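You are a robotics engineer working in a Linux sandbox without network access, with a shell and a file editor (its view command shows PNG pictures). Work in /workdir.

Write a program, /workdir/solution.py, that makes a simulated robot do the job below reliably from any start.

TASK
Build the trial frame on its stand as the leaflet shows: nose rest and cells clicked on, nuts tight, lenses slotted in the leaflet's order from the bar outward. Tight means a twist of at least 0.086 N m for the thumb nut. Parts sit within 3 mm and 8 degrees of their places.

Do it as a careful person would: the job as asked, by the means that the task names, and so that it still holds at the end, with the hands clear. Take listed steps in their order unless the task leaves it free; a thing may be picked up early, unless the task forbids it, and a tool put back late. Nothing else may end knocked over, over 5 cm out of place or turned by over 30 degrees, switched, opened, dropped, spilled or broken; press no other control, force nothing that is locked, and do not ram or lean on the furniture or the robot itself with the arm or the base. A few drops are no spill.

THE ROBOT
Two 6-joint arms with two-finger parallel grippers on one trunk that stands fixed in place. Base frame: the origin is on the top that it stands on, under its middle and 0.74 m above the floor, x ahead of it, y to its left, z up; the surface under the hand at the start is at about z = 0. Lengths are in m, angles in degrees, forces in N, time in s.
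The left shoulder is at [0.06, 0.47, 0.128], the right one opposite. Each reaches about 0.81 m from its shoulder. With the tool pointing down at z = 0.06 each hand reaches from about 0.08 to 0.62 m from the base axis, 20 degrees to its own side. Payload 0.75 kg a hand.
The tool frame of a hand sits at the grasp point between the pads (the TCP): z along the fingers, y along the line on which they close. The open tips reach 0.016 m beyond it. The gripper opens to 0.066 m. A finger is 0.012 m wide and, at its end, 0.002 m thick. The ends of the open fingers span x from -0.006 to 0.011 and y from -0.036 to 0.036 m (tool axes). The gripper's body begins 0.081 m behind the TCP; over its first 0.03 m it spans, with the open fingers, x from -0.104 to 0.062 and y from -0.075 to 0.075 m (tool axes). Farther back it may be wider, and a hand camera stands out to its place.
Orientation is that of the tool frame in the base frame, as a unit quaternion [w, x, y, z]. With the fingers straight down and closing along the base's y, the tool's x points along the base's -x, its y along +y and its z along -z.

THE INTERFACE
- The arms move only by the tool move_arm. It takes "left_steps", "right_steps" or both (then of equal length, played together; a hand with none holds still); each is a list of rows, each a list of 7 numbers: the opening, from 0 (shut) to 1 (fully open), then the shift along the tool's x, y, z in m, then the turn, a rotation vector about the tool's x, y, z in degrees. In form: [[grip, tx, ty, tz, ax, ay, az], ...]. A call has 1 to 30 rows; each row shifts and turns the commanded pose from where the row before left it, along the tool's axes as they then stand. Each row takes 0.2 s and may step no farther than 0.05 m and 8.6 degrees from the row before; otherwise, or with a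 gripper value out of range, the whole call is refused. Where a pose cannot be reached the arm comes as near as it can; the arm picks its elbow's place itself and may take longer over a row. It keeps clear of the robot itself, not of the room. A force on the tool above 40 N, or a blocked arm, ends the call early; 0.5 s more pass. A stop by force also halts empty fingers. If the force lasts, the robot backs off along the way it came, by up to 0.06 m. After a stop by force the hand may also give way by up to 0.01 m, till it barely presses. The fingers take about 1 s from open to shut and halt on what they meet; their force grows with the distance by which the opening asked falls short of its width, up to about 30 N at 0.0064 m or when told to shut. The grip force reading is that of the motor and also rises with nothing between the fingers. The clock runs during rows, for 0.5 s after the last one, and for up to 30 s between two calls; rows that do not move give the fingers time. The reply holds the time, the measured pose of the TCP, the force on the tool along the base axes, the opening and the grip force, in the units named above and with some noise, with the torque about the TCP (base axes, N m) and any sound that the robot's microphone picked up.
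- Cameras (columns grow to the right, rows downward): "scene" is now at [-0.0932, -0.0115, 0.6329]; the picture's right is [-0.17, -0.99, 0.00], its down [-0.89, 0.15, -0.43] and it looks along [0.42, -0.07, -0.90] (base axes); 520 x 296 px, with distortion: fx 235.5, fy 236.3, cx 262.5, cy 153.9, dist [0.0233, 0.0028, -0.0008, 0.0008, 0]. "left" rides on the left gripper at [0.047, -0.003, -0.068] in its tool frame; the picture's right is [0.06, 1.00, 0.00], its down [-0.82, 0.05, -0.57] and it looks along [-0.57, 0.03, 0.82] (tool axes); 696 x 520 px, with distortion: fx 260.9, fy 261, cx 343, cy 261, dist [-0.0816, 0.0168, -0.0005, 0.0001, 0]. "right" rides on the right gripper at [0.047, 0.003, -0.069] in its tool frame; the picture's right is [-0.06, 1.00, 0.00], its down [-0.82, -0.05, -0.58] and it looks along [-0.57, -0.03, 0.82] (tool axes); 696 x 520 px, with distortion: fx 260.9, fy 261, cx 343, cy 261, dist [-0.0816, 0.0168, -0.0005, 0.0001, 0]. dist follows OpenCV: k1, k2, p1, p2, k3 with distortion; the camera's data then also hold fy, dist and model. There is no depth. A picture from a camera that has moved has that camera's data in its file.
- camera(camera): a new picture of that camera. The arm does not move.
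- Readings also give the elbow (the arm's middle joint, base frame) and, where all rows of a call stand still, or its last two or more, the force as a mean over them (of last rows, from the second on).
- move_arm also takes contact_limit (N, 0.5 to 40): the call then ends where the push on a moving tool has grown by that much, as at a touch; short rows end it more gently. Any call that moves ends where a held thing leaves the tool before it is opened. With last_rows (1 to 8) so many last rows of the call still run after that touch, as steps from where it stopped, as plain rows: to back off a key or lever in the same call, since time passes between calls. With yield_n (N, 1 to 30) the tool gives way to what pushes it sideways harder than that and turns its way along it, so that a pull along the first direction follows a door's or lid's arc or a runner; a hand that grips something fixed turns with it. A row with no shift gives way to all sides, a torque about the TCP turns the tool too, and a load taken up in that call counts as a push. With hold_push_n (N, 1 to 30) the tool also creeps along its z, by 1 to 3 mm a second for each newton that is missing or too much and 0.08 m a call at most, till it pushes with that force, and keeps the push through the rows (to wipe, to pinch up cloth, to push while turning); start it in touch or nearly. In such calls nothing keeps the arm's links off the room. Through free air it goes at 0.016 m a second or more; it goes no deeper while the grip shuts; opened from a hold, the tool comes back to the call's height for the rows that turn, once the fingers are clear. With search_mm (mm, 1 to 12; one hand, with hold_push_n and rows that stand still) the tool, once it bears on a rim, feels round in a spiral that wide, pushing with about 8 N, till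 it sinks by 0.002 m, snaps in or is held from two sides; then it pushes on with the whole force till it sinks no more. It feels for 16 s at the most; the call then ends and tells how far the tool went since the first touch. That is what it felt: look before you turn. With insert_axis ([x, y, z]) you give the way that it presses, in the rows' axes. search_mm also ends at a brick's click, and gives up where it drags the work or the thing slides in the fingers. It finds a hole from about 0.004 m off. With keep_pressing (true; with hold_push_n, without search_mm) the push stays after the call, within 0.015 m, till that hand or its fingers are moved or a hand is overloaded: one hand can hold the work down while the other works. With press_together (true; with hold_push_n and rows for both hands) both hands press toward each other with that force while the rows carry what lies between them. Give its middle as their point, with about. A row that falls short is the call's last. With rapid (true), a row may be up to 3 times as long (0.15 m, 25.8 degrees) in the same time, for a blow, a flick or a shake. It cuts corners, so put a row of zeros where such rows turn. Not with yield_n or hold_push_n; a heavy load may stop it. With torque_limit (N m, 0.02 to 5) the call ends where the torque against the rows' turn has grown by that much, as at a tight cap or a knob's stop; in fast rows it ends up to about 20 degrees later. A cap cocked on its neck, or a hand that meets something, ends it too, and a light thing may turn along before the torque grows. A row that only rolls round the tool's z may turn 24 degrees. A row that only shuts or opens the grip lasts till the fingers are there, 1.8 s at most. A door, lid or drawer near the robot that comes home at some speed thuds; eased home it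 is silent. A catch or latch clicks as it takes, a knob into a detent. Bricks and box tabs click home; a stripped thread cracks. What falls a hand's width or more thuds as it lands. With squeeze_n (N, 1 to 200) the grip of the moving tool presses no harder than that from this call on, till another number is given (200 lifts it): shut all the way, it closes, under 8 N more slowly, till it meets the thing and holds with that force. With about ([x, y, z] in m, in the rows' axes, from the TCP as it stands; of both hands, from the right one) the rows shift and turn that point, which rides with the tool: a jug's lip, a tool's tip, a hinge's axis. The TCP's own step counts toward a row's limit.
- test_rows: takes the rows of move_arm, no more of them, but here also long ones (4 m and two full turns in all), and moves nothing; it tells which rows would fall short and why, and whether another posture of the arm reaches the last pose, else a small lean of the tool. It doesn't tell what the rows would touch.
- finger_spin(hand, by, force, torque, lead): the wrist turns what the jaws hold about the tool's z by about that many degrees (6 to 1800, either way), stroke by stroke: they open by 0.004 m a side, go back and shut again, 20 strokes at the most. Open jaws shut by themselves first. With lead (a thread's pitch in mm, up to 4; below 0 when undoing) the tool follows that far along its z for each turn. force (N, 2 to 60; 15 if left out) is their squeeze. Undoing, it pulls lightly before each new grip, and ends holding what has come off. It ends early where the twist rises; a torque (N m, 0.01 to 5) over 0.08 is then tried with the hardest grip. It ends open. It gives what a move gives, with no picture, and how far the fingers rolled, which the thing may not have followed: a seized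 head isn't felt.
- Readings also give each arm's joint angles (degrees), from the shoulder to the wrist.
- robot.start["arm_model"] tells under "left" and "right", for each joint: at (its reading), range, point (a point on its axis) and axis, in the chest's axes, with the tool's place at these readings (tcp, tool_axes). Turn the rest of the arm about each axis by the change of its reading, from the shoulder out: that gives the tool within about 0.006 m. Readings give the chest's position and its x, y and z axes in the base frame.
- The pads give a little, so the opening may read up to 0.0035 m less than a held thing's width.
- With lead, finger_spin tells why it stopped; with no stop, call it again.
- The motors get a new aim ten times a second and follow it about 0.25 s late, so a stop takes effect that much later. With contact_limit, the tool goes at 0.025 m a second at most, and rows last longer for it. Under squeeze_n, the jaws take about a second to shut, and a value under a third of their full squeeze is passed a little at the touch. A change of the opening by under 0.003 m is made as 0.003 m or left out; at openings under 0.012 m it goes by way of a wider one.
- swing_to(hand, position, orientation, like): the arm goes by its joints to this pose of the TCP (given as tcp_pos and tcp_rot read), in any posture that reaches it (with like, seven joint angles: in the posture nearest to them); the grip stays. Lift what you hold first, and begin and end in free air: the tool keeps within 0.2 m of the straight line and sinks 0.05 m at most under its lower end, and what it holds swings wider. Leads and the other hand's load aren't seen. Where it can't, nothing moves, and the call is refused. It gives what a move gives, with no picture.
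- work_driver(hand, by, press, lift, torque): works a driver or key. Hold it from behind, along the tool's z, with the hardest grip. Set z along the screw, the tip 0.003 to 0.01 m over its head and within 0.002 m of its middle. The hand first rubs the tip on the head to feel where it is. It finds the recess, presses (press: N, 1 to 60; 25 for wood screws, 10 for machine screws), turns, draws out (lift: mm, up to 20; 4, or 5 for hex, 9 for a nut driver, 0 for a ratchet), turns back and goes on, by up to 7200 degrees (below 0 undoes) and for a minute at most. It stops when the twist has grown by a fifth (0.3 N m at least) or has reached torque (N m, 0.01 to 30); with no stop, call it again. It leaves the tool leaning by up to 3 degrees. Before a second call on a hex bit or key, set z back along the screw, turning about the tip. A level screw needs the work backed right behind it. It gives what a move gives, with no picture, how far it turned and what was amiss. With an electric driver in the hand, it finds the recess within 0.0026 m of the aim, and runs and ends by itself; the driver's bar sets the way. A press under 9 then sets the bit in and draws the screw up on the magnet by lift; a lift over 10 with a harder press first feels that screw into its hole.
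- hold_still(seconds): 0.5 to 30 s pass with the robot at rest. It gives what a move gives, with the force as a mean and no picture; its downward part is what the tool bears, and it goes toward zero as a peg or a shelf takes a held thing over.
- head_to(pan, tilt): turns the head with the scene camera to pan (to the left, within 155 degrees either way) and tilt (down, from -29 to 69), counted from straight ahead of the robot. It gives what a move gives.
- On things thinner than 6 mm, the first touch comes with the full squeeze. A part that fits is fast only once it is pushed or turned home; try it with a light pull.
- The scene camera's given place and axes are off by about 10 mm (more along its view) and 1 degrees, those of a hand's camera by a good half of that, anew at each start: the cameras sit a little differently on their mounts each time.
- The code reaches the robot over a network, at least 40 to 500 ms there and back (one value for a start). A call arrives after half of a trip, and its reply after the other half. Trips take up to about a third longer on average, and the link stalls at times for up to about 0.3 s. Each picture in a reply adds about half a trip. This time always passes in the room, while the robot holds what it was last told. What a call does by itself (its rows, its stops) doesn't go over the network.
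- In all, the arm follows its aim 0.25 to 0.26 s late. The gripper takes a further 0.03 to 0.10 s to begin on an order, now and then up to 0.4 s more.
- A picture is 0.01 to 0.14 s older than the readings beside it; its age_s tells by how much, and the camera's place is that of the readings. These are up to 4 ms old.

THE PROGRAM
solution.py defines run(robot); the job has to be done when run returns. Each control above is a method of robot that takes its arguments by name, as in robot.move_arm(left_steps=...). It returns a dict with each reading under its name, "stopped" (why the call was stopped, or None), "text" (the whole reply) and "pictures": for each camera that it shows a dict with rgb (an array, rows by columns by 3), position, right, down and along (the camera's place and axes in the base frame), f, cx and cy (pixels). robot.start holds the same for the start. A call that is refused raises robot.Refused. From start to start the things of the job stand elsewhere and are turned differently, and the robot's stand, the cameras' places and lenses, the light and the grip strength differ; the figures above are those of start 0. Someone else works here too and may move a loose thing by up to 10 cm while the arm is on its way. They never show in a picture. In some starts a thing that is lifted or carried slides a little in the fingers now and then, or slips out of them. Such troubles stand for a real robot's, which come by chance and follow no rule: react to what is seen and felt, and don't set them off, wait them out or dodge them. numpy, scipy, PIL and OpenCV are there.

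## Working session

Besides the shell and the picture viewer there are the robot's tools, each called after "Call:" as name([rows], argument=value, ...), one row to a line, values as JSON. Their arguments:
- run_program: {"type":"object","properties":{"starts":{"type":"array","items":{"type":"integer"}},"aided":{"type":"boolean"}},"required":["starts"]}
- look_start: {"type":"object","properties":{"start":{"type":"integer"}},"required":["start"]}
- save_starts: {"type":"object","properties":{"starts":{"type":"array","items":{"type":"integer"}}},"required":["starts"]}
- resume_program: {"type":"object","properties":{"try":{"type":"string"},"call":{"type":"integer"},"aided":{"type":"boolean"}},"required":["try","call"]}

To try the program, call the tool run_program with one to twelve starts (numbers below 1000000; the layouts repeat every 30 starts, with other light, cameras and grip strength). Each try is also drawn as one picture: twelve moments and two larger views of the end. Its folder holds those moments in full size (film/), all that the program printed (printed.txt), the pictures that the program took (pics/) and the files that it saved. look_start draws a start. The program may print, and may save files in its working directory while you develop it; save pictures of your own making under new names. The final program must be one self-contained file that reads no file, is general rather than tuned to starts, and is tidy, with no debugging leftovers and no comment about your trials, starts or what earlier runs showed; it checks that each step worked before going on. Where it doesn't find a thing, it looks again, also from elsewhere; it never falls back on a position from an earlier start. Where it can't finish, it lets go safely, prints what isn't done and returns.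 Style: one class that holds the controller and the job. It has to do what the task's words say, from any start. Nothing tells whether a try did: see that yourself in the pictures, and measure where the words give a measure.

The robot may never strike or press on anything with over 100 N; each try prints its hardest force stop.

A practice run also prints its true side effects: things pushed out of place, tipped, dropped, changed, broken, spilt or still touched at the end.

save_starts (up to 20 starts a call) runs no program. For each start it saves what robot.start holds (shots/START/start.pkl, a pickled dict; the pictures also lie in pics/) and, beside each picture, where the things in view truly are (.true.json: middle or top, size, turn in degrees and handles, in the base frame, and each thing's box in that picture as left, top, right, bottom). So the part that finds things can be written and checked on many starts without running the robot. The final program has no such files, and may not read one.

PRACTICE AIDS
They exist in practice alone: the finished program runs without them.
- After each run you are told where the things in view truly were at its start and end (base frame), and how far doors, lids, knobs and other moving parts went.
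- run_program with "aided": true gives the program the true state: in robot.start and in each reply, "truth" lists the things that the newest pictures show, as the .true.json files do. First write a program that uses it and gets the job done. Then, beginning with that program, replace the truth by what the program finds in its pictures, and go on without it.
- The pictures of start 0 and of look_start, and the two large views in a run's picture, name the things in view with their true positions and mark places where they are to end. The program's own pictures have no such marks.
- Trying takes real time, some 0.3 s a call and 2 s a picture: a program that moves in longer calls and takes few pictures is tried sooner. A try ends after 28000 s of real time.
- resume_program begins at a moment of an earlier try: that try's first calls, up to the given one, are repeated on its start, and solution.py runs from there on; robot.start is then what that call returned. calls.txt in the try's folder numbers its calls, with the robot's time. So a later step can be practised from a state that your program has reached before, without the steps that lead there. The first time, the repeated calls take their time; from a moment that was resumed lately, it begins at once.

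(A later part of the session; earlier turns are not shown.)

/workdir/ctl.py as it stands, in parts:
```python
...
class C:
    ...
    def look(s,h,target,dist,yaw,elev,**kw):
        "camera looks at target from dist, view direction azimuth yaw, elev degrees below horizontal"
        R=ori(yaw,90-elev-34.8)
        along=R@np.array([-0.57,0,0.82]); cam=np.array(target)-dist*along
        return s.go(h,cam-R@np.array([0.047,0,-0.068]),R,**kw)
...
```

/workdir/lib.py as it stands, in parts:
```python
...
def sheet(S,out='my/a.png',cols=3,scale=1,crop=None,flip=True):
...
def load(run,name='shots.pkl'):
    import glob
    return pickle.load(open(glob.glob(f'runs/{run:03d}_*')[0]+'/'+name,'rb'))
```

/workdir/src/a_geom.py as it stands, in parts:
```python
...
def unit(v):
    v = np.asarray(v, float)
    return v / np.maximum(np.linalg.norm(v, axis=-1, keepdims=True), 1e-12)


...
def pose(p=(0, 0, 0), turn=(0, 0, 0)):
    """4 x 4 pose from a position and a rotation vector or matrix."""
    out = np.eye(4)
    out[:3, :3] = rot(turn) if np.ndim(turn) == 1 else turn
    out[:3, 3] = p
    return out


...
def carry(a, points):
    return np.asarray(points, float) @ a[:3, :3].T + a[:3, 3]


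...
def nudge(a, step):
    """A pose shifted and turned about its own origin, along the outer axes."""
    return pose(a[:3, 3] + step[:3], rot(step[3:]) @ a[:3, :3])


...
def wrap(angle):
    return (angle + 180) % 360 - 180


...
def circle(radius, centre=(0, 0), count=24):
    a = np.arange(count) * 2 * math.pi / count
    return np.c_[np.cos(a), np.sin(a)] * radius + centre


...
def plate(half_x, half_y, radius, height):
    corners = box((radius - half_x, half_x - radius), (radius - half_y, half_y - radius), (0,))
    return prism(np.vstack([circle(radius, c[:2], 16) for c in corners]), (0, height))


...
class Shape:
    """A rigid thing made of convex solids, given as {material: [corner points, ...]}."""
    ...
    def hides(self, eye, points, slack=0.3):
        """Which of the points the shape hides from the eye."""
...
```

View /workdir/my/a.png

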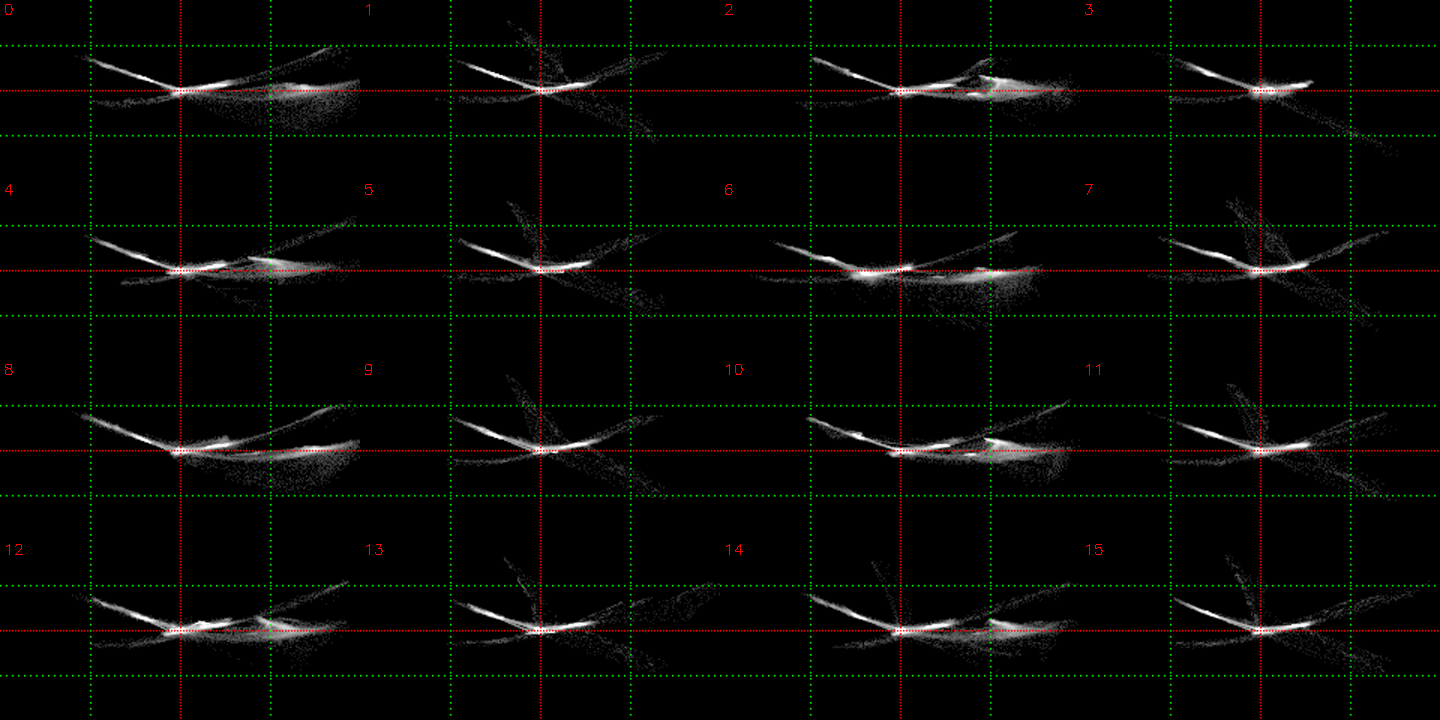

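```bash
cd /workdir; cat > src/c_vision.py <<'E'
# ---------------------------------------------------------------------------
# Pictures, and the fitting of shapes to the edges seen in them.
# ---------------------------------------------------------------------------

# Direction of each paint in the plane of log colour ratios, the leeway of that
# direction, and the least and most strength of the colour.
PAINTS = {'teal': (161, 14, 0.22, 9), 'wood': (9, 14, 0.16, 0.85), 'orange': (-7, 12, 0.6, 9),
          'brass': (16, 7, 0.72, 9), 'red': (-25, 16, 0.35, 9), 'blue': (186, 13, 0.3, 9),
          'yellow': (16, 9, 0.72, 9), 'green': (110, 38, 0.17, 9)}


def ramp(x, low, high):
    return np.clip((x - low) / (high - low), 0, 1)


class View:
    """One picture of a hand camera, with the maps that the fitting needs."""

    def __init__(self, picture, white=None):
        self.rgb = np.asarray(picture['rgb'])
        self.height, self.width = self.rgb.shape[:2]
        self.focal = np.array([picture['f'], picture.get('fy', picture['f'])])
        self.centre = np.array([picture['cx'], picture['cy']])
        self.dist = np.array(picture.get('dist', np.zeros(5)), float)
        axes = np.array([picture['right'], picture['down'], picture['along']], float).T
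        self.reported = pose(np.array(picture['position']) * 1000, Rotation.from_matrix(axes).as_matrix())
        self.pose = self.reported
        image = cv2.GaussianBlur(self.rgb.astype(np.float32), (0, 0), 0.6)
        self.white = self._grey_level(image) if white is None else white
        image *= (130 / self.white).astype(np.float32)
        self.image = image
        grey = image.mean(2, keepdims=True)
        vivid = grey + 1.6 * (image - grey)
        self.slope_x = cv2.Scharr(vivid, -1, 1, 0, scale=1 / 32)
        self.slope_y = cv2.Scharr(vivid, -1, 0, 1, scale=1 / 32)
        self.grey = grey[..., 0]
        warm, green = self._ratios(image)
        self.hue = np.degrees(np.arctan2(green, warm))
        self.strength = np.hypot(warm, green)
        self._paints = {}

    @staticmethod
    def _ratios(image):
        r, g, b = np.moveaxis(np.log(image + 8), -1, 0)
        return r - b, g - (r + b) / 2

    def _grey_level(self, image):
        """The colour of the grey bench top."""
        pixels = image[::4, ::4].reshape(-1, 3)
        warm, green = self._ratios(pixels)
        lit, middle = pixels.mean(1) > 60, np.array([0.0, 0.04])
        for reach in (0.25, 0.15, 0.08):
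            near = lit & (np.hypot(warm - middle[0], green - middle[1]) < reach)
            if near.sum() < 50:
                return np.full(3, 140.0)
            middle = np.median(warm[near]), np.median(green[near])
        return np.median(pixels[near], 0)

    def paint(self, name):
        """For each pixel, how well it agrees with a material (0 to 1)."""
        if name not in self._paints:
            if name in PAINTS:
                hue, leeway, least, most = PAINTS[name]
                out = (ramp(np.abs(wrap(self.hue - hue)), 1.5 * leeway, 0.7 * leeway)
                       * ramp(self.strength, 0.6 * least, 1.2 * least)
                       * ramp(self.strength, 1.2 * most, 0.9 * most))
            elif name in ('dark', 'black'):
                out = ramp(self.grey, 105, 65) * ramp(self.strength, 0.6, 0.35)
            elif name in ('pale', 'white'):
                out = ramp(self.grey, 50, 90) * ramp(self.strength, 0.42, 0.25)
            else:
                out = ramp(self.strength, 0.7, 0.3)
            self._paints[name] = out.astype(np.float32)
        return self._paints[name]

    def project(self, points):
        """Pixels of points that are given in the camera's frame."""
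        z = np.maximum(points[..., 2], 5.0)
        x, y = np.clip(points[..., 0] / z, -3, 3), np.clip(points[..., 1] / z, -3, 3)
        k1, k2, p1, p2, k3 = self.dist
        r2 = x * x + y * y
        gain = 1 + r2 * (k1 + r2 * (k2 + r2 * k3))
        return np.stack([x * gain + 2 * p1 * x * y + p2 * (r2 + 2 * x * x),
                         y * gain + 2 * p2 * x * y + p1 * (r2 + 2 * y * y)], -1) * self.focal + self.centre

    def pixels(self, points):
        """Pixels of points that are given in the room's frame."""
        return self.project(carry(inv(self.pose), points))

    def rays(self, pixels):
        """Directions, in the room's frame, in which the pixels look."""
        lens = np.array([[self.focal[0], 0, self.centre[0]], [0, self.focal[1], self.centre[1]], [0, 0, 1]])
        flat = cv2.undistortPointsIter(np.asarray(pixels, float).reshape(-1, 1, 2), lens, self.dist, None, None,
                                       (cv2.TERM_CRITERIA_COUNT, 20, 0)).reshape(-1, 2)
        return unit(np.c_[flat, np.ones(len(flat))]) @ self.pose[:3, :3].T

    def on_level(self, pixels, z):
        """Where the pixels' rays meet a level plane; rays that do not sink end far away."""
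        rays, eye = self.rays(pixels), self.pose[:3, 3]
        return eye + rays * ((z - eye[2]) / np.minimum(rays[:, 2], -0.02))[:, None]

    def inside(self, pixels, margin=4):
        return np.all((pixels > margin) & (pixels < (self.width - margin, self.height - margin)), -1)

    @staticmethod
    def sample(image, pixels):
        pixels = np.ascontiguousarray(pixels, np.float32)
        if pixels.size == 0:
            return np.zeros(pixels.shape[:-1] + image.shape[2:], np.float32)
        flat = pixels.reshape(-1, pixels.shape[-2], 2)
        out = np.concatenate([cv2.remap(image, flat[i:i + 30000], None, cv2.INTER_LINEAR,
                                        borderMode=cv2.BORDER_REPLICATE) for i in range(0, len(flat), 30000)])
        return out.reshape(pixels.shape[:-1] + image.shape[2:])


class Outline:
    """The edge points of a shape that a view should show, and the edges found near them."""

    def __init__(self, view, shape, place, others=(), step=3.0):
        """place, and the places in others, are poses in the camera's frame."""
        self.view = view
        eye = inv(place)[:3, 3]
        sight = eye - shape.point
        front1, front2 = np.sum(shape.n1 * sight, 1) > 0, np.sum(shape.n2 * sight, 1) > 0
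        rim = front1 ^ front2
        k = np.flatnonzero(rim | (front1 & front2 & ~shape.smooth))
        seen = carry(place, shape.point[k])
        pixel = view.project(seen)
        along = (view.project(seen + 0.1 * shape.tangent[k] @ place[:3, :3].T) - pixel) * 10
        scale = np.linalg.norm(along, axis=1)
        keep = (shape.rank[k] < scale * shape.length[k] / step) & view.inside(pixel) & (seen[:, 2] > 15)
        k, seen, pixel, along = k[keep], seen[keep], pixel[keep], along[keep]
        keep = ~shape.hides(eye, shape.point[k])
        k, seen, pixel, along = k[keep], seen[keep], pixel[keep], along[keep]
        normal = unit(along)[:, ::-1] * (1, -1)
        inward = view.project(seen + 0.1 * shape.inward[k] @ place[:3, :3].T) - pixel
        normal *= np.where(np.sum(normal * inward, 1) > 0, -1, 1)[:, None]
        keep = np.ones(len(k), bool)
        for other, where in others:
            back = inv(where)
            keep[keep] = ~other.hides(back[:3, 3], carry(back, seen[keep]))
        keep &= view.sample(view.blind, pixel) < 0.5
        self.index = k[keep]
        self.point, self.pixel, self.normal = shape.point[self.index], pixel[keep], normal[keep]
        self.rim, self.material = rim[self.index], shape.material[self.index]

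    def search(self, reach, count=5):
        """Look across each edge point for the strongest steps in the picture."""
        view, step = self.view, 0.5 if reach < 12 else 1.0
        s = np.arange(-reach - step, reach + 1.5 * step, step)
        n = self.normal[:, None].astype(np.float32)
        at = self.pixel[:, None] + s[None, :, None] * n
        gx, gy = view.sample(view.slope_x, at), view.sample(view.slope_y, at)
        across = np.sum((gx * n[..., :1] + gy * n[..., 1:]) ** 2, 2)
        askew = np.sum(gx ** 2 + gy ** 2, 2) - across
        size = np.sqrt(across)
        left, mid, right = size[:, :-2], size[:, 1:-1], size[:, 2:]
        at = at[:, 1:-1]
        contrast = np.sqrt(np.maximum(across - 2 * askew, 0))[:, 1:-1] / (view.sample(view.grey, at) + 50)
        weight = contrast ** 2 / (contrast ** 2 + 0.045 ** 2) * ((mid >= left) & (mid > right))
        weight *= view.sample(view.blind, at) < 0.5
        for m in np.unique(self.material):
            rows = self.material == m
            paint = view.paint(MATERIALS[m])
            inner = view.sample(paint, at[rows] - 1.6 * n[rows])
            outer = view.sample(paint, at[rows] + 1.6 * n[rows])
            agrees = np.where(self.rim[rows, None], inner, np.sqrt(inner * outer))
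            weight[rows] *= 0.08 + 0.92 * agrees
        offset = s[1:-1] + step * np.clip((left - right) / (2 * (left + right - 2 * mid) - 1e-6), -0.5, 0.5)
        best = np.argsort(-weight, 1)[:, :count]
        self.offset = np.take_along_axis(offset, best, 1)
        self.weight = np.take_along_axis(weight, best, 1)
        return self

    def shift(self, place):
        """How far the edge points move across their edges when the shape takes another place."""
        return np.sum((self.view.project(carry(place, self.point)) - self.pixel) * self.normal, 1)

    def support(self, shift=0.0, blur=1.0):
        """For each edge point, how well the picture bears it out (0 to 1)."""
        miss = self.offset - np.reshape(shift, (-1, 1))
        return (self.weight * np.exp(-0.5 * (miss / blur) ** 2)).max(1)


def settle(offset, weight, jacobian, x, mean, stiffness, blurs, noise=1.2):
    """Move x till the edge points lie on the edges found; gives x and the edges' information."""
    information = np.zeros((len(x), len(x)))
    for blur in blurs:
        miss = offset - (jacobian @ x)[:, None]
        share = weight * np.exp(-0.5 * (miss / blur) ** 2)
        share /= share.sum(1, keepdims=True) + 0.15
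        pull = share.sum(1) / max(noise, blur) ** 2
        information = jacobian.T @ (jacobian * pull[:, None])
        force = jacobian.T @ (np.sum(share * miss, 1) / max(noise, blur) ** 2)
        x = x + np.linalg.solve(information + stiffness, force - stiffness @ (x - mean))
    return x, information
E
cat > dev.py <<'E'
import glob,pickle,time,sys
for f in sorted(glob.glob('/workdir/src/[a-e]_*.py')): exec(compile(open(f).read(),f,'exec'))
from lib import sheet,load
np.set_printoptions(precision=2,suppress=True,linewidth=170)
def dark_blind(v):
    m=(v.grey<62).astype(np.uint8); m=cv2.morphologyEx(m,cv2.MORPH_OPEN,np.ones((5,5)))
    n,l=cv2.connectedComponents(m); keep=set(l[330:,0])|set(l[330:,-1])|set(l[-1]); keep.discard(0)
    m=np.isin(l,list(keep)).astype(np.uint8); m[:235]=0
    v.blind=cv2.dilate(m,np.ones((7,7))).astype(np.float32)
def draw(v,outlines,scale=2,crop=None,gamma=1,color=None):
    im=(255*(v.rgb[:,:,::-1]/255.)**gamma).astype(np.uint8); x0=y0=0
    if crop is not None:
        x0,y0,x1,y1=[int(c) for c in crop]; im=cv2.copyMakeBorder(im,400,400,400,400,0)[y0+400:y1+400,x0+400:x1+400]
    im=cv2.resize(im,None,fx=scale,fy=scale,interpolation=cv2.INTER_CUBIC)
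    for o in outlines:
        sup=o.support() if hasattr(o,'offset') else np.ones(len(o.pixel))
        for p,s in zip(o.pixel,sup):
            q=(p-(x0,y0)+0.5)*scale-0.5
            cv2.circle(im,(int(round(q[0]*8)),int(round(q[1]*8))),int(5+scale*1.2),color or ((0,255,0) if s>0.3 else (255,0,255)),-1,cv2.LINE_AA,3)
    return im
def truth_pose(T,name,k=0):
    t=[t for t in T if t['name']==name]
    if len(t)<=k: return None
    t=t[k]; return pose(np.r_[np.array(t['centre'][:2])*1000,0],(0,0,t['yaw']))
def fitcam(v,bodies,reaches=(25,10,4,4),sig=(8,8,8,4,4,4),tries=3000):
    "camera pose only; bodies=[(shape,pose)]"
    prior=v.pose; stiff=np.diag(1/np.array(sig,float)**2); x=np.zeros(6)
    piv=v.pose@pose((0,0,83)); piv=pose(piv[:3,3]); cam=lambda x: nudge(piv,x)@inv(piv)@prior
    for r in reaches:
        W=inv(cam(x)); O=[Outline(v,s,W@T,[(s2,W@T2) for s2,T2 in bodies if s2 is not s or T2 is not T]).search(r) for s,T in bodies]
        J=np.stack([np.concatenate([o.shift(inv(cam(x+e*0.01))@T) for o,(s,T) in zip(O,bodies)])*100 for e in np.eye(6)],1)
        off=np.vstack([o.offset for o in O]);w=np.vstack([o.weight for o in O]); d=np.zeros(6)
        if r>20:
            X=np.random.default_rng(0).normal(size=(tries,6))*sig*0.7; sub=slice(None,None,max(1,len(J)//200))
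            sc=(w[sub,None]*np.exp(-0.5*((off[sub,None]-(J[sub]@X.T)[...,None])/4)**2)).max(2).sum(0)
            c=[settle(off,w,J,X[k],-x,stiff,[4,4,3,3,2,2,1.5])[0] for k in np.argsort(-sc)[:10]]
            d=max(c,key=lambda d:(w*np.exp(-0.5*((off-(J@d)[:,None])/1.5)**2)).max(1).sum())
        else: d,_=settle(off,w,J,d,-x,stiff,np.geomspace(r/3,0.8,8))
        x=x+d
    v.pose=cam(x); W=inv(v.pose)
    O=[Outline(v,s,W@T,[(s2,W@T2) for s2,T2 in bodies if s2 is not s or T2 is not T]).search(4) for s,T in bodies]
    return x,O
E
cat > t1.py <<'E'
from dev import *
S=load(7)
st=Shape({'teal':[plate(92,80,8,8)]},2); bd=Shape({'wood':[plate(100,100,8,8)]},2)
ims=[]
for i in [0,31,32,33,34,35]:
    p=S[i]; v=View(p); dark_blind(v)
    B=[(st,truth_pose(p['truth'],'trial frame stand')),(bd,pose((336,261,0),(0,0,-92))),(bd,pose((339,-200,0),(0,0,-85)))]
    t=time.time(); x,O=fitcam(v,B); print(i,x,[o.support().mean() for o in O if len(o.pixel)],time.time()-t)
    ims.append(draw(v,O,1))
sheet(ims,cols=3,scale=0.95)
E
python3 t1.py
```

```text
0 [-2.42  5.37  8.67  0.31  1.53  0.61] [np.float64(0.6447935229066851), np.float64(0.7741752868624313), np.float64(0.00010356714954779112)] 0.1575462818145752
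31 [4.64 7.91 7.26 3.02 1.59 0.29] [np.float64(0.664833236273037), np.float64(0.6003700759527976), np.float64(0.7441789808081385)] 0.18416476249694824
32 [ 3.29 11.03  7.25  1.35  1.58  0.29] [np.float64(0.5792298753497179), np.float64(0.6869405227455953), np.float64(0.30951247751934463)] 0.14456868171691895
33 [0.27 8.48 6.9  1.46 1.34 0.63] [np.float64(0.6258688086333715), np.float64(0.6673776044501972), np.float64(0.6708158862740852)] 0.1444106101989746
34 [-1.72  8.47  7.32  1.07  1.64  0.69] [np.float64(0.6398599532524567), np.float64(0.7627243896625067), np.float64(0.6042912066967695)] 0.1197662353515625
35 [0.92 9.1  8.28 1.26 2.72 0.48] [np.float64(0.6115238028196829), np.float64(0.800413789131073), np.float64(0.6039268159880509)] 0.1477220058441162
```

View /workdir/my/a.png

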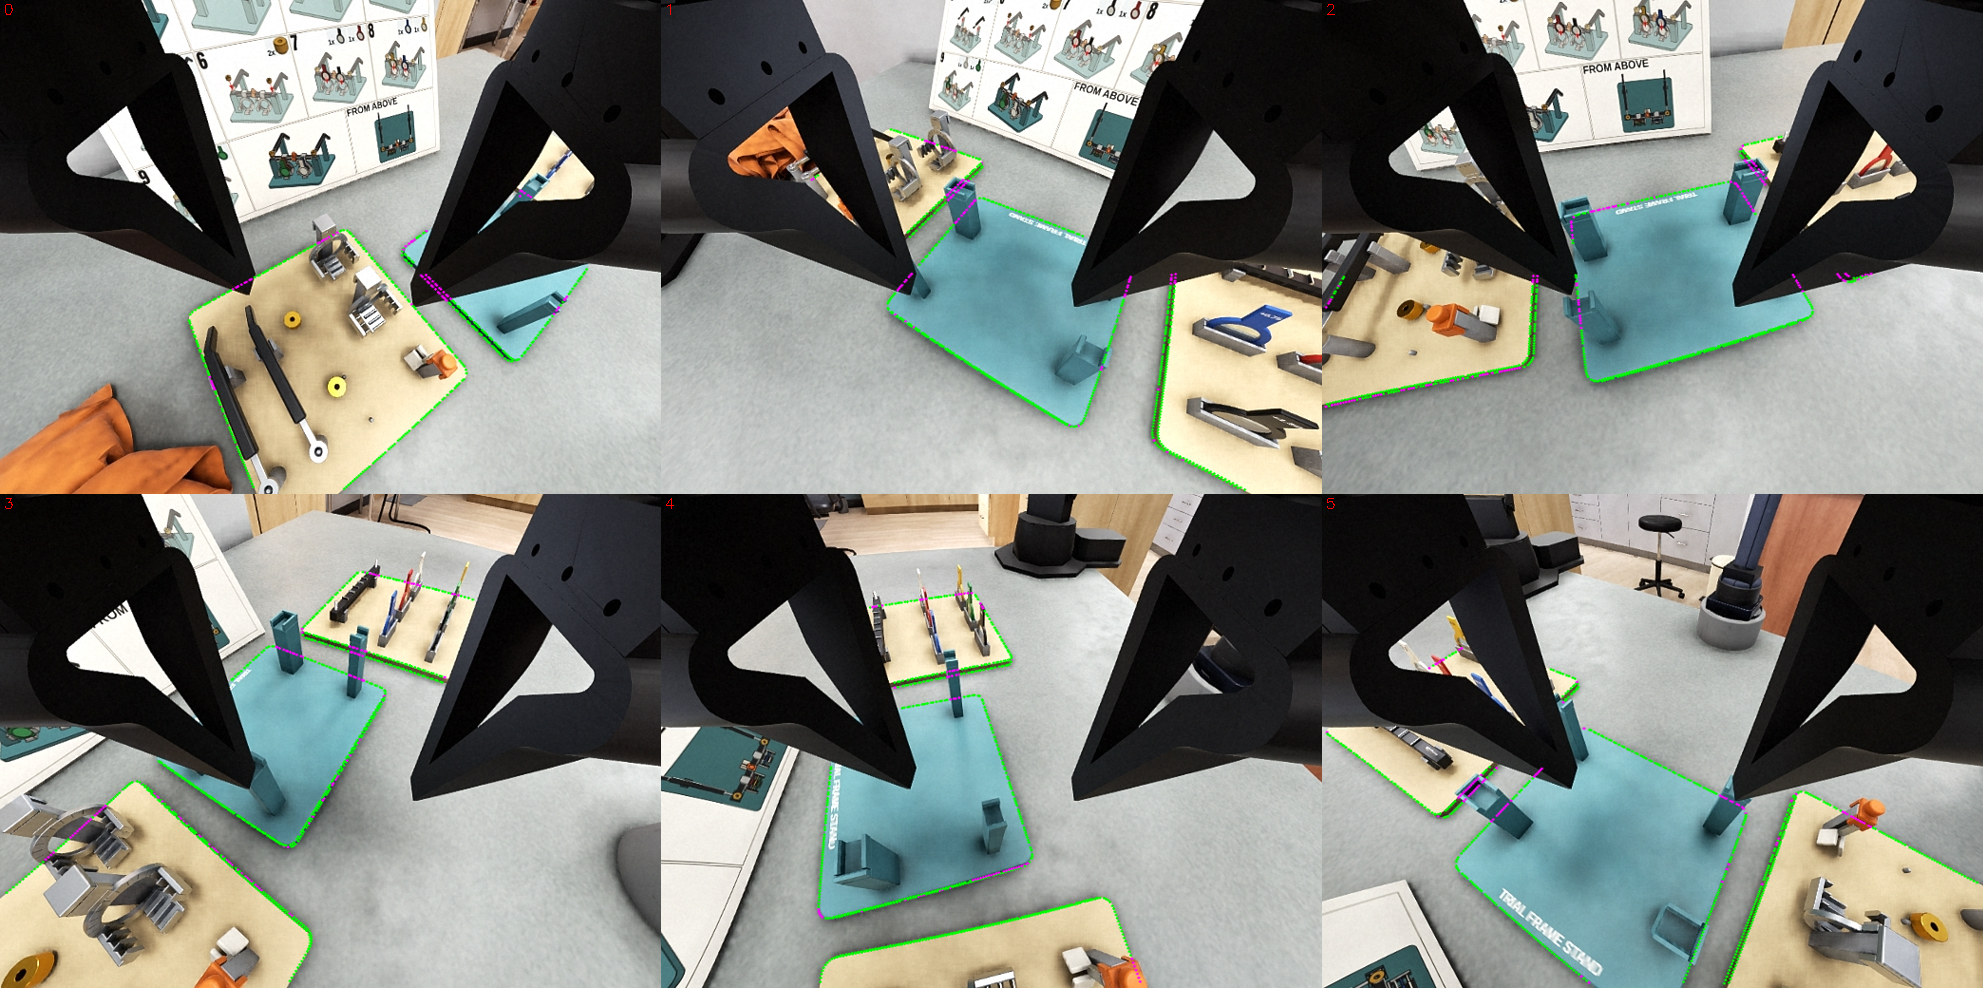

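```bash
cd /workdir; cat >> dev.py <<'E'
def rect(v,T,axis,level,lo,hi,ppm=10,gamma=0.8,tick=5):
    "picture warped on the plane axis=level of frame T; other two axes to the right / up"
    a=np.arange(lo[0],hi[0],1/ppm)+0.5/ppm; b=np.arange(hi[1],lo[1],-1/ppm)-0.5/ppm
    P=np.insert(np.stack(np.meshgrid(a,b),-1).reshape(-1,2),axis,level,axis=1)
    uv=v.pixels(carry(T,P)).reshape(len(b),len(a),2).astype(np.float32)
    im=cv2.remap(v.rgb[:,:,::-1].copy(),uv,None,cv2.INTER_CUBIC); im=(255*(im/255.)**gamma).astype(np.uint8)
    for x in range(int(np.ceil(lo[0]/tick))*tick,int(hi[0])+1,tick):
        for y in range(int(np.ceil(lo[1]/tick))*tick,int(hi[1])+1,tick):
            q=(int((x-lo[0])*ppm),int((hi[1]-y)*ppm)); cv2.circle(im,q,1+(x%10==0 and y%10==0),(0,0,255),-1)
            if x%10==0 and y-lo[1]<tick: cv2.putText(im,str(x),(q[0]-8,im.shape[0]-4),0,0.4,(0,255,255),1)
            if y%10==0 and x-lo[0]<tick: cv2.putText(im,str(y),(2,q[1]+4),0,0.4,(0,255,255),1)
    return im
def tile(ims,out='my/a.png',width=1800):
    rows=[[]]
    for im in ims:
        if rows[-1] and sum(i.shape[1]+4 for i in rows[-1])+im.shape[1]>width: rows.append([])
        rows[-1].append(im)
    R=[]
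    for r in rows:
        h=max(i.shape[0] for i in r); x=np.hstack([cv2.copyMakeBorder(i,0,h-i.shape[0]+4,0,4,0) for i in r]); R.append(x)
    w=max(r.shape[1] for r in R); cv2.imwrite(out,np.vstack([cv2.copyMakeBorder(r,0,0,0,w-r.shape[1],0) for r in R]))
E
cat > t1.py <<'E'
from dev import *
S=load(7)
st=Shape({'teal':[plate(92,80,8,8)]},2); bd=Shape({'wood':[plate(100,100,8,8)]},2)
P=[]
for i,p in enumerate(S):
    v=View(p); dark_blind(v)
    B=[(st,truth_pose(p['truth'],'trial frame stand') if i>32 and i<46 else pose((291,31,0),(0,0,91)) if i<33 else pose((362,40,0),(0,0,92))),(bd,pose((336,261,0),(0,0,-92))),(bd,pose((339,-200,0),(0,0,-85)) if i<55 else pose((311,-230,0),(0,0,-82.6)))]
    x,O=fitcam(v,B); P.append(v.pose)
    if i%2==0: print(i,x,np.array([o.support().mean() if len(o.pixel) else 0 for o in O]),np.array(p['read'][p['cam']+'_joint angles']))
pickle.dump(P,open('my/cams7.pkl','wb'))
E
python3 t1.py
```

```text
0 [-2.42  5.37  8.67  0.31  1.53  0.61] [0.64 0.77 0.  ] [ 39.2  -0.6   0.  100.6   0.2  80.7  -0.7]
2 [-0.42  6.59  8.86  0.35  2.69  0.98] [0.47 0.73 0.49] [ 41.2   6.2   0.  107.9   0.3  65.5 -52.8]
4 [1.34 8.08 8.56 1.18 3.4  0.97] [0.77 0.83 0.  ] [  41.9   11.9    0.   100.1    0.3   67.8 -151.8]
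6 [0.21 8.9  9.01 1.01 2.61 1.13] [0.71 0.82 0.62] [  49.3    4.3    0.   111.9    0.2   64.6 -104.2]
8 [0.46 6.82 8.41 1.22 1.85 1.09] [0.48 0.74 0.59] [ 52.6  -0.5   0.  117.7   0.1  63.1  -0.7]
10 [2.49 6.9  7.16 2.74 1.89 0.61] [0.68 0.61 0.  ] [ 56.4   2.7   0.  112.6  -0.4  64.4 103.4]
12 [-3.63  7.69  9.85  1.63  0.64  0.73] [0.73 0.66 0.  ] [ 45.7  11.9   0.  100.1   0.   67.9 151.3]
14 [0.82 6.08 8.29 1.48 1.63 0.98] [0.71 0.82 0.  ] [ 46.7   7.8   0.  107.4   0.   65.4  52.8]
16 [-1.91  8.76  2.94  0.88  1.5   1.14] [0.59 0.37 0.25] [ 47.9 -13.4   0.  135.3  -0.1  33.3  -0.1]
18 [-0.52  5.15  9.31  1.07  1.56  1.71] [0.74 0.79 0.  ] [ 57.6  17.7   0.   96.7 -18.4  88.4 -35.8]
20 [ 5.23  3.08 11.48  0.8   1.75  0.18] [0.6  0.82 0.  ] [40.  21.9  0.  92.4 14.9 92.8 28.5]
22 [ 0.08  4.16 10.98  0.35  2.93  1.17] [0.5  0.71 0.61] [ 33.4  -7.2   0.  129.5   0.2  57.8 -10.4]
24 [-1.44  6.33  8.83 -0.11  2.96  1.13] [0.09 0.71 0.  ] [  30.7   -4.4    0.   125.7    0.6   58.4 -112.8]
26 [-0.85  4.65  9.2  -0.56  2.82  1.16] [0.36 0.67 0.45] [ 24.8   5.2   0.  115.1   0.8  60.4 -63.7]
28 [ 7.75 11.8   7.81 -1.68  4.74 -1.17] [0.   0.46 0.  ] [ 28.8   3.6   0.  116.9   0.4  59.9  40.7]
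30 [ 5.59 11.88  4.93  1.02  5.3   1.09] [0.   0.56 0.  ] [ 29.    6.7   0.  111.5   0.4  61.4 140.7]
32 [ 3.29 11.03  7.25  1.35  1.58  0.29] [0.58 0.69 0.31] [68.7 20.9  0.  80.9 -0.5 79.3 51.5]
34 [-1.72  8.47  7.32  1.07  1.64  0.69] [0.64 0.76 0.6 ] [ 56.4  19.    0.   81.4  -0.2  79.3 -50.8]
36 [2.71 9.38 8.53 1.08 3.45 0.33] [0.69 0.47 0.61] [  50.7   26.2    0.    77.5    0.    77.8 -101.8]
38 [-3.68  7.49  6.    0.97 -0.01  0.64] [0.63 0.73 0.4 ] [52.2 22.1  0.  84.   0.1 74.8 -0.7]
40 [0.97 8.22 7.6  1.99 1.38 0.43] [0.58 0.78 0.  ] [ 54.2  23.7   0.   78.9  -0.3  77.  101.3]
42 [2.63 9.4  7.12 2.81 1.72 0.68] [0.56 0.82 0.  ] [ 62.6  19.1   0.   88.5  -0.3  73.7 150.8]
44 [0.54 8.26 7.05 1.5  1.39 0.73] [0.59 0.73 0.65] [61.8 13.3  0.  96.8 -0.3 70.6  0.4]
46 [ 3.11 11.66 -6.65  2.63 -1.75  2.92] [0.47 0.3  0.8 ] [44.8  3.7  0.  94.   0.3 82.2 44.9]
48 [ 1.38  0.66 -7.54  3.2  -2.02  2.55] [0.26 0.   0.73] [40.9 18.6  0.  90.7  0.  70.4 92. ]
50 [-2.83 -0.11 -7.89  3.25 -1.29  2.59] [0.62 0.   0.72] [ 46.7  28.    0.   75.8  -0.1  75.9 131.7]
52 [ 4.68  6.14 -7.33  3.83 -0.99  2.42] [0.62 0.   0.88] [46.9 26.1  0.  81.9 -0.1 73.1 41.8]
54 [-3.61 12.77 -6.1   3.82 -1.14  2.57] [0.65 0.55 0.77] [ 44.   25.    0.   81.7   0.   73.4 -61.4]
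56 [-3.71 14.14 -6.45  3.78 -1.11  2.43] [0.38 0.49 0.75] [ 45.4   4.6   0.  112.5   0.   63.4 -53.2]
58 [ 1.84  6.56 -7.05  3.93 -1.46  2.43] [0.65 0.   0.79] [ 51.    3.1   0.  113.2  -0.2  63.3  52.4]
60 [-2.97  5.28 -5.55  2.48  1.31  3.76] [0.6  0.32 0.76] [ 70.8  -4.8   0.  128.1 -30.7  52.2  87.5]
```

```bash
cd /workdir; cat > t2.py <<'E'
from dev import *
S=load(7); P=pickle.load(open('my/cams7.pkl','rb'))
def V(i):
    v=View(S[i]); v.pose=P[i]; return v
T=pose((362,40,0),(0,0,92)); T0=pose((291,31,0),(0,0,91))
ims=[rect(V(i),T,2,74,(50,-65),(95,-20),8) for i in (35,36,38,39,41)]
ims+=[rect(V(i),T,2,80,(50,30),(95,75),8) for i in (37,39,40,43,44)]
ims+=[rect(V(i),T,1,-34,(45,0),(95,90),6) for i in (39,43)]
ims+=[rect(V(i),T,0,82,(-70,0),(80,90),6) for i in (37,)]
ims+=[rect(V(i),T,1,57,(45,0),(95,90),6) for i in (43,)]
tile(ims,width=1850)
E
python3 t2.py
```

```text
(no output)
```

View /workdir/my/a.png

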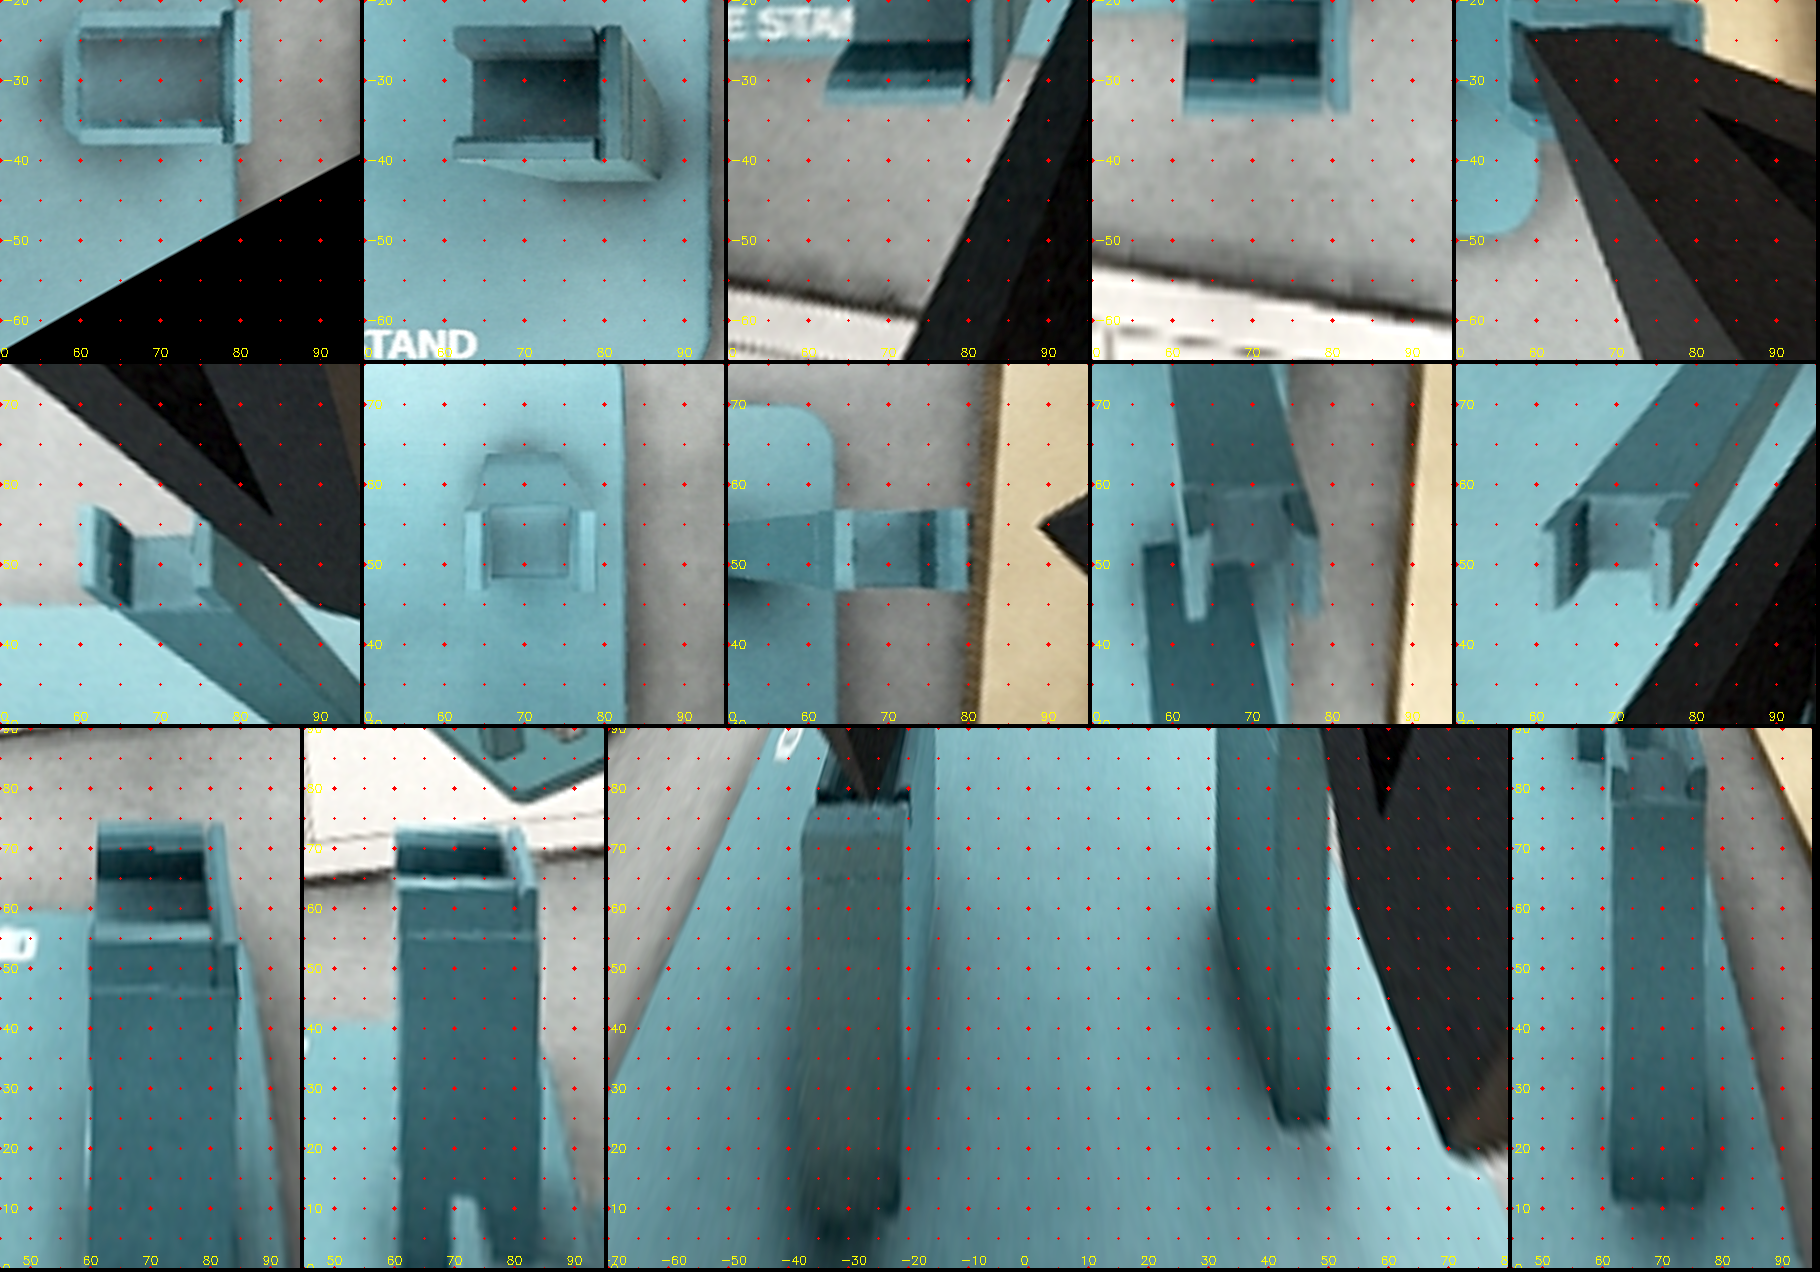

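```bash
cd /workdir; cat > t2.py <<'E'
from dev import *
S=load(7); P=pickle.load(open('my/cams7.pkl','rb'))
def V(i):
    v=View(S[i]); v.pose=P[i]; return v
T=pose((335,206,0),(0,0,-92))
ims=[rect(V(20),T,2,40,(-30,-28),(30,28),8),rect(V(18),T,2,40,(-30,-28),(30,28),8),rect(V(2),T,2,74,(-30,-28),(30,28),8)]
ims+=[rect(V(15),T,1,1,(-30,0),(30,80),7.5),rect(V(4),T,1,6,(-30,0),(30,80),7.5),rect(V(17),T,0,-8,(-28,0),(28,80),7.5),rect(V(17),T,0,8,(-28,0),(28,80),7.5)]
ims+=[rect(V(33),T,1,1,(-30,0),(30,80),7.5),rect(V(35),T,0,8,(-28,0),(28,80),7.5),rect(V(37),T,0,23.5,(-28,0),(28,80),7.5),rect(V(12),T,0,8,(-28,0),(28,80),7.5)]
tile(ims,width=1850)
E
python3 t2.py
```

```text
(no output)
```

View /workdir/my/a.png

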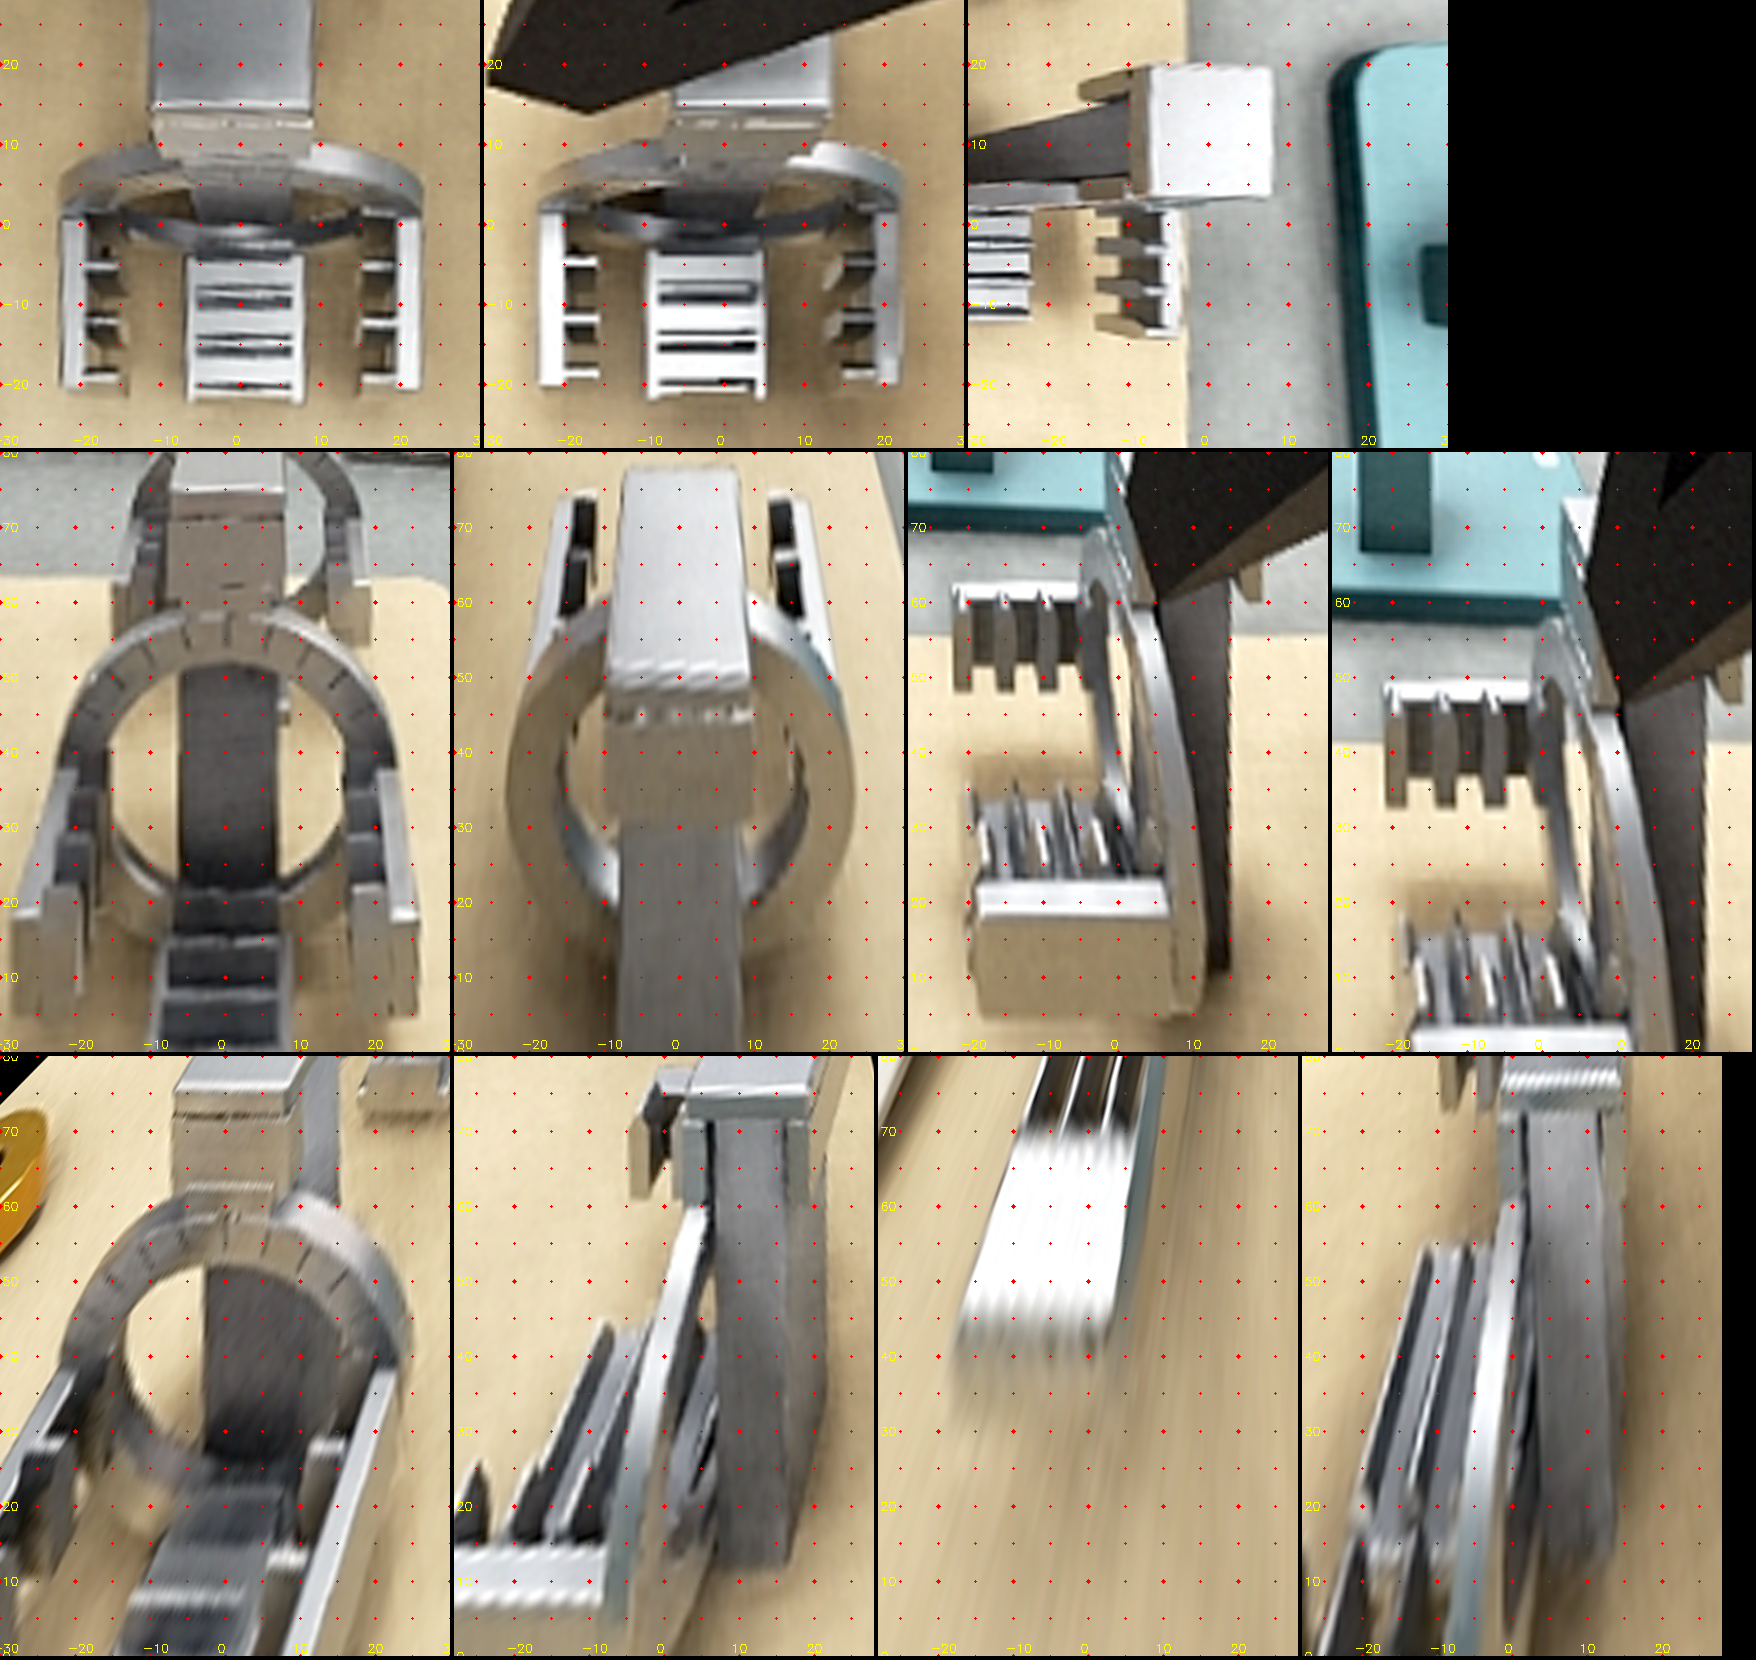

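```bash
cd /workdir; cat > t2.py <<'E'
from dev import *
S=load(7); P=pickle.load(open('my/cams7.pkl','rb'))
def V(i):
    v=View(S[i]); v.pose=P[i]; return v
T=pose((267,197,0),(0,0,-92))
ims=[rect(V(17),T,0,-6,(-22,5),(22,75),6),rect(V(35),T,0,6,(-22,5),(22,75),6),rect(V(4),T,1,7,(-20,5),(20,75),6),rect(V(5),T,1,14,(-20,5),(20,75),6),rect(V(31),T,1,-14,(-20,5),(20,75),6)]
ims+=[rect(V(18),T,2,25,(-20,-30),(20,25),7)]
T=pose((337,303,0),(0,0,-92))
ims+=[rect(V(23),T,2,48,(-15,-75),(15,-10),6),rect(V(27),T,2,53,(-15,10),(15,75),6),rect(V(29),T,0,4,(-75,10),(75,65),6)]
ims+=[rect(V(26),T,0,-4,(-75,10),(75,65),6),rect(V(12),T,0,4,(-75,10),(75,65),6)]
T=pose((401,-195,0),(0,0,-85))
ims+=[rect(V(47),T,2,32,(-85,-14),(85,14),8,0.5),rect(V(52),T,1,-5,(-85,5),(-20,50),7,0.5)]
T=pose((295,-168,0),(0,0,-83))
ims+=[rect(V(60),T,1,0,(-28,0),(28,75),5),rect(V(58),T,1,0,(-28,0),(28,75),5),rect(V(56),T,2,24,(-28,-12),(28,12),6)]
tile(ims,width=1850)
E
python3 t2.py
```

```text
(no output)
```

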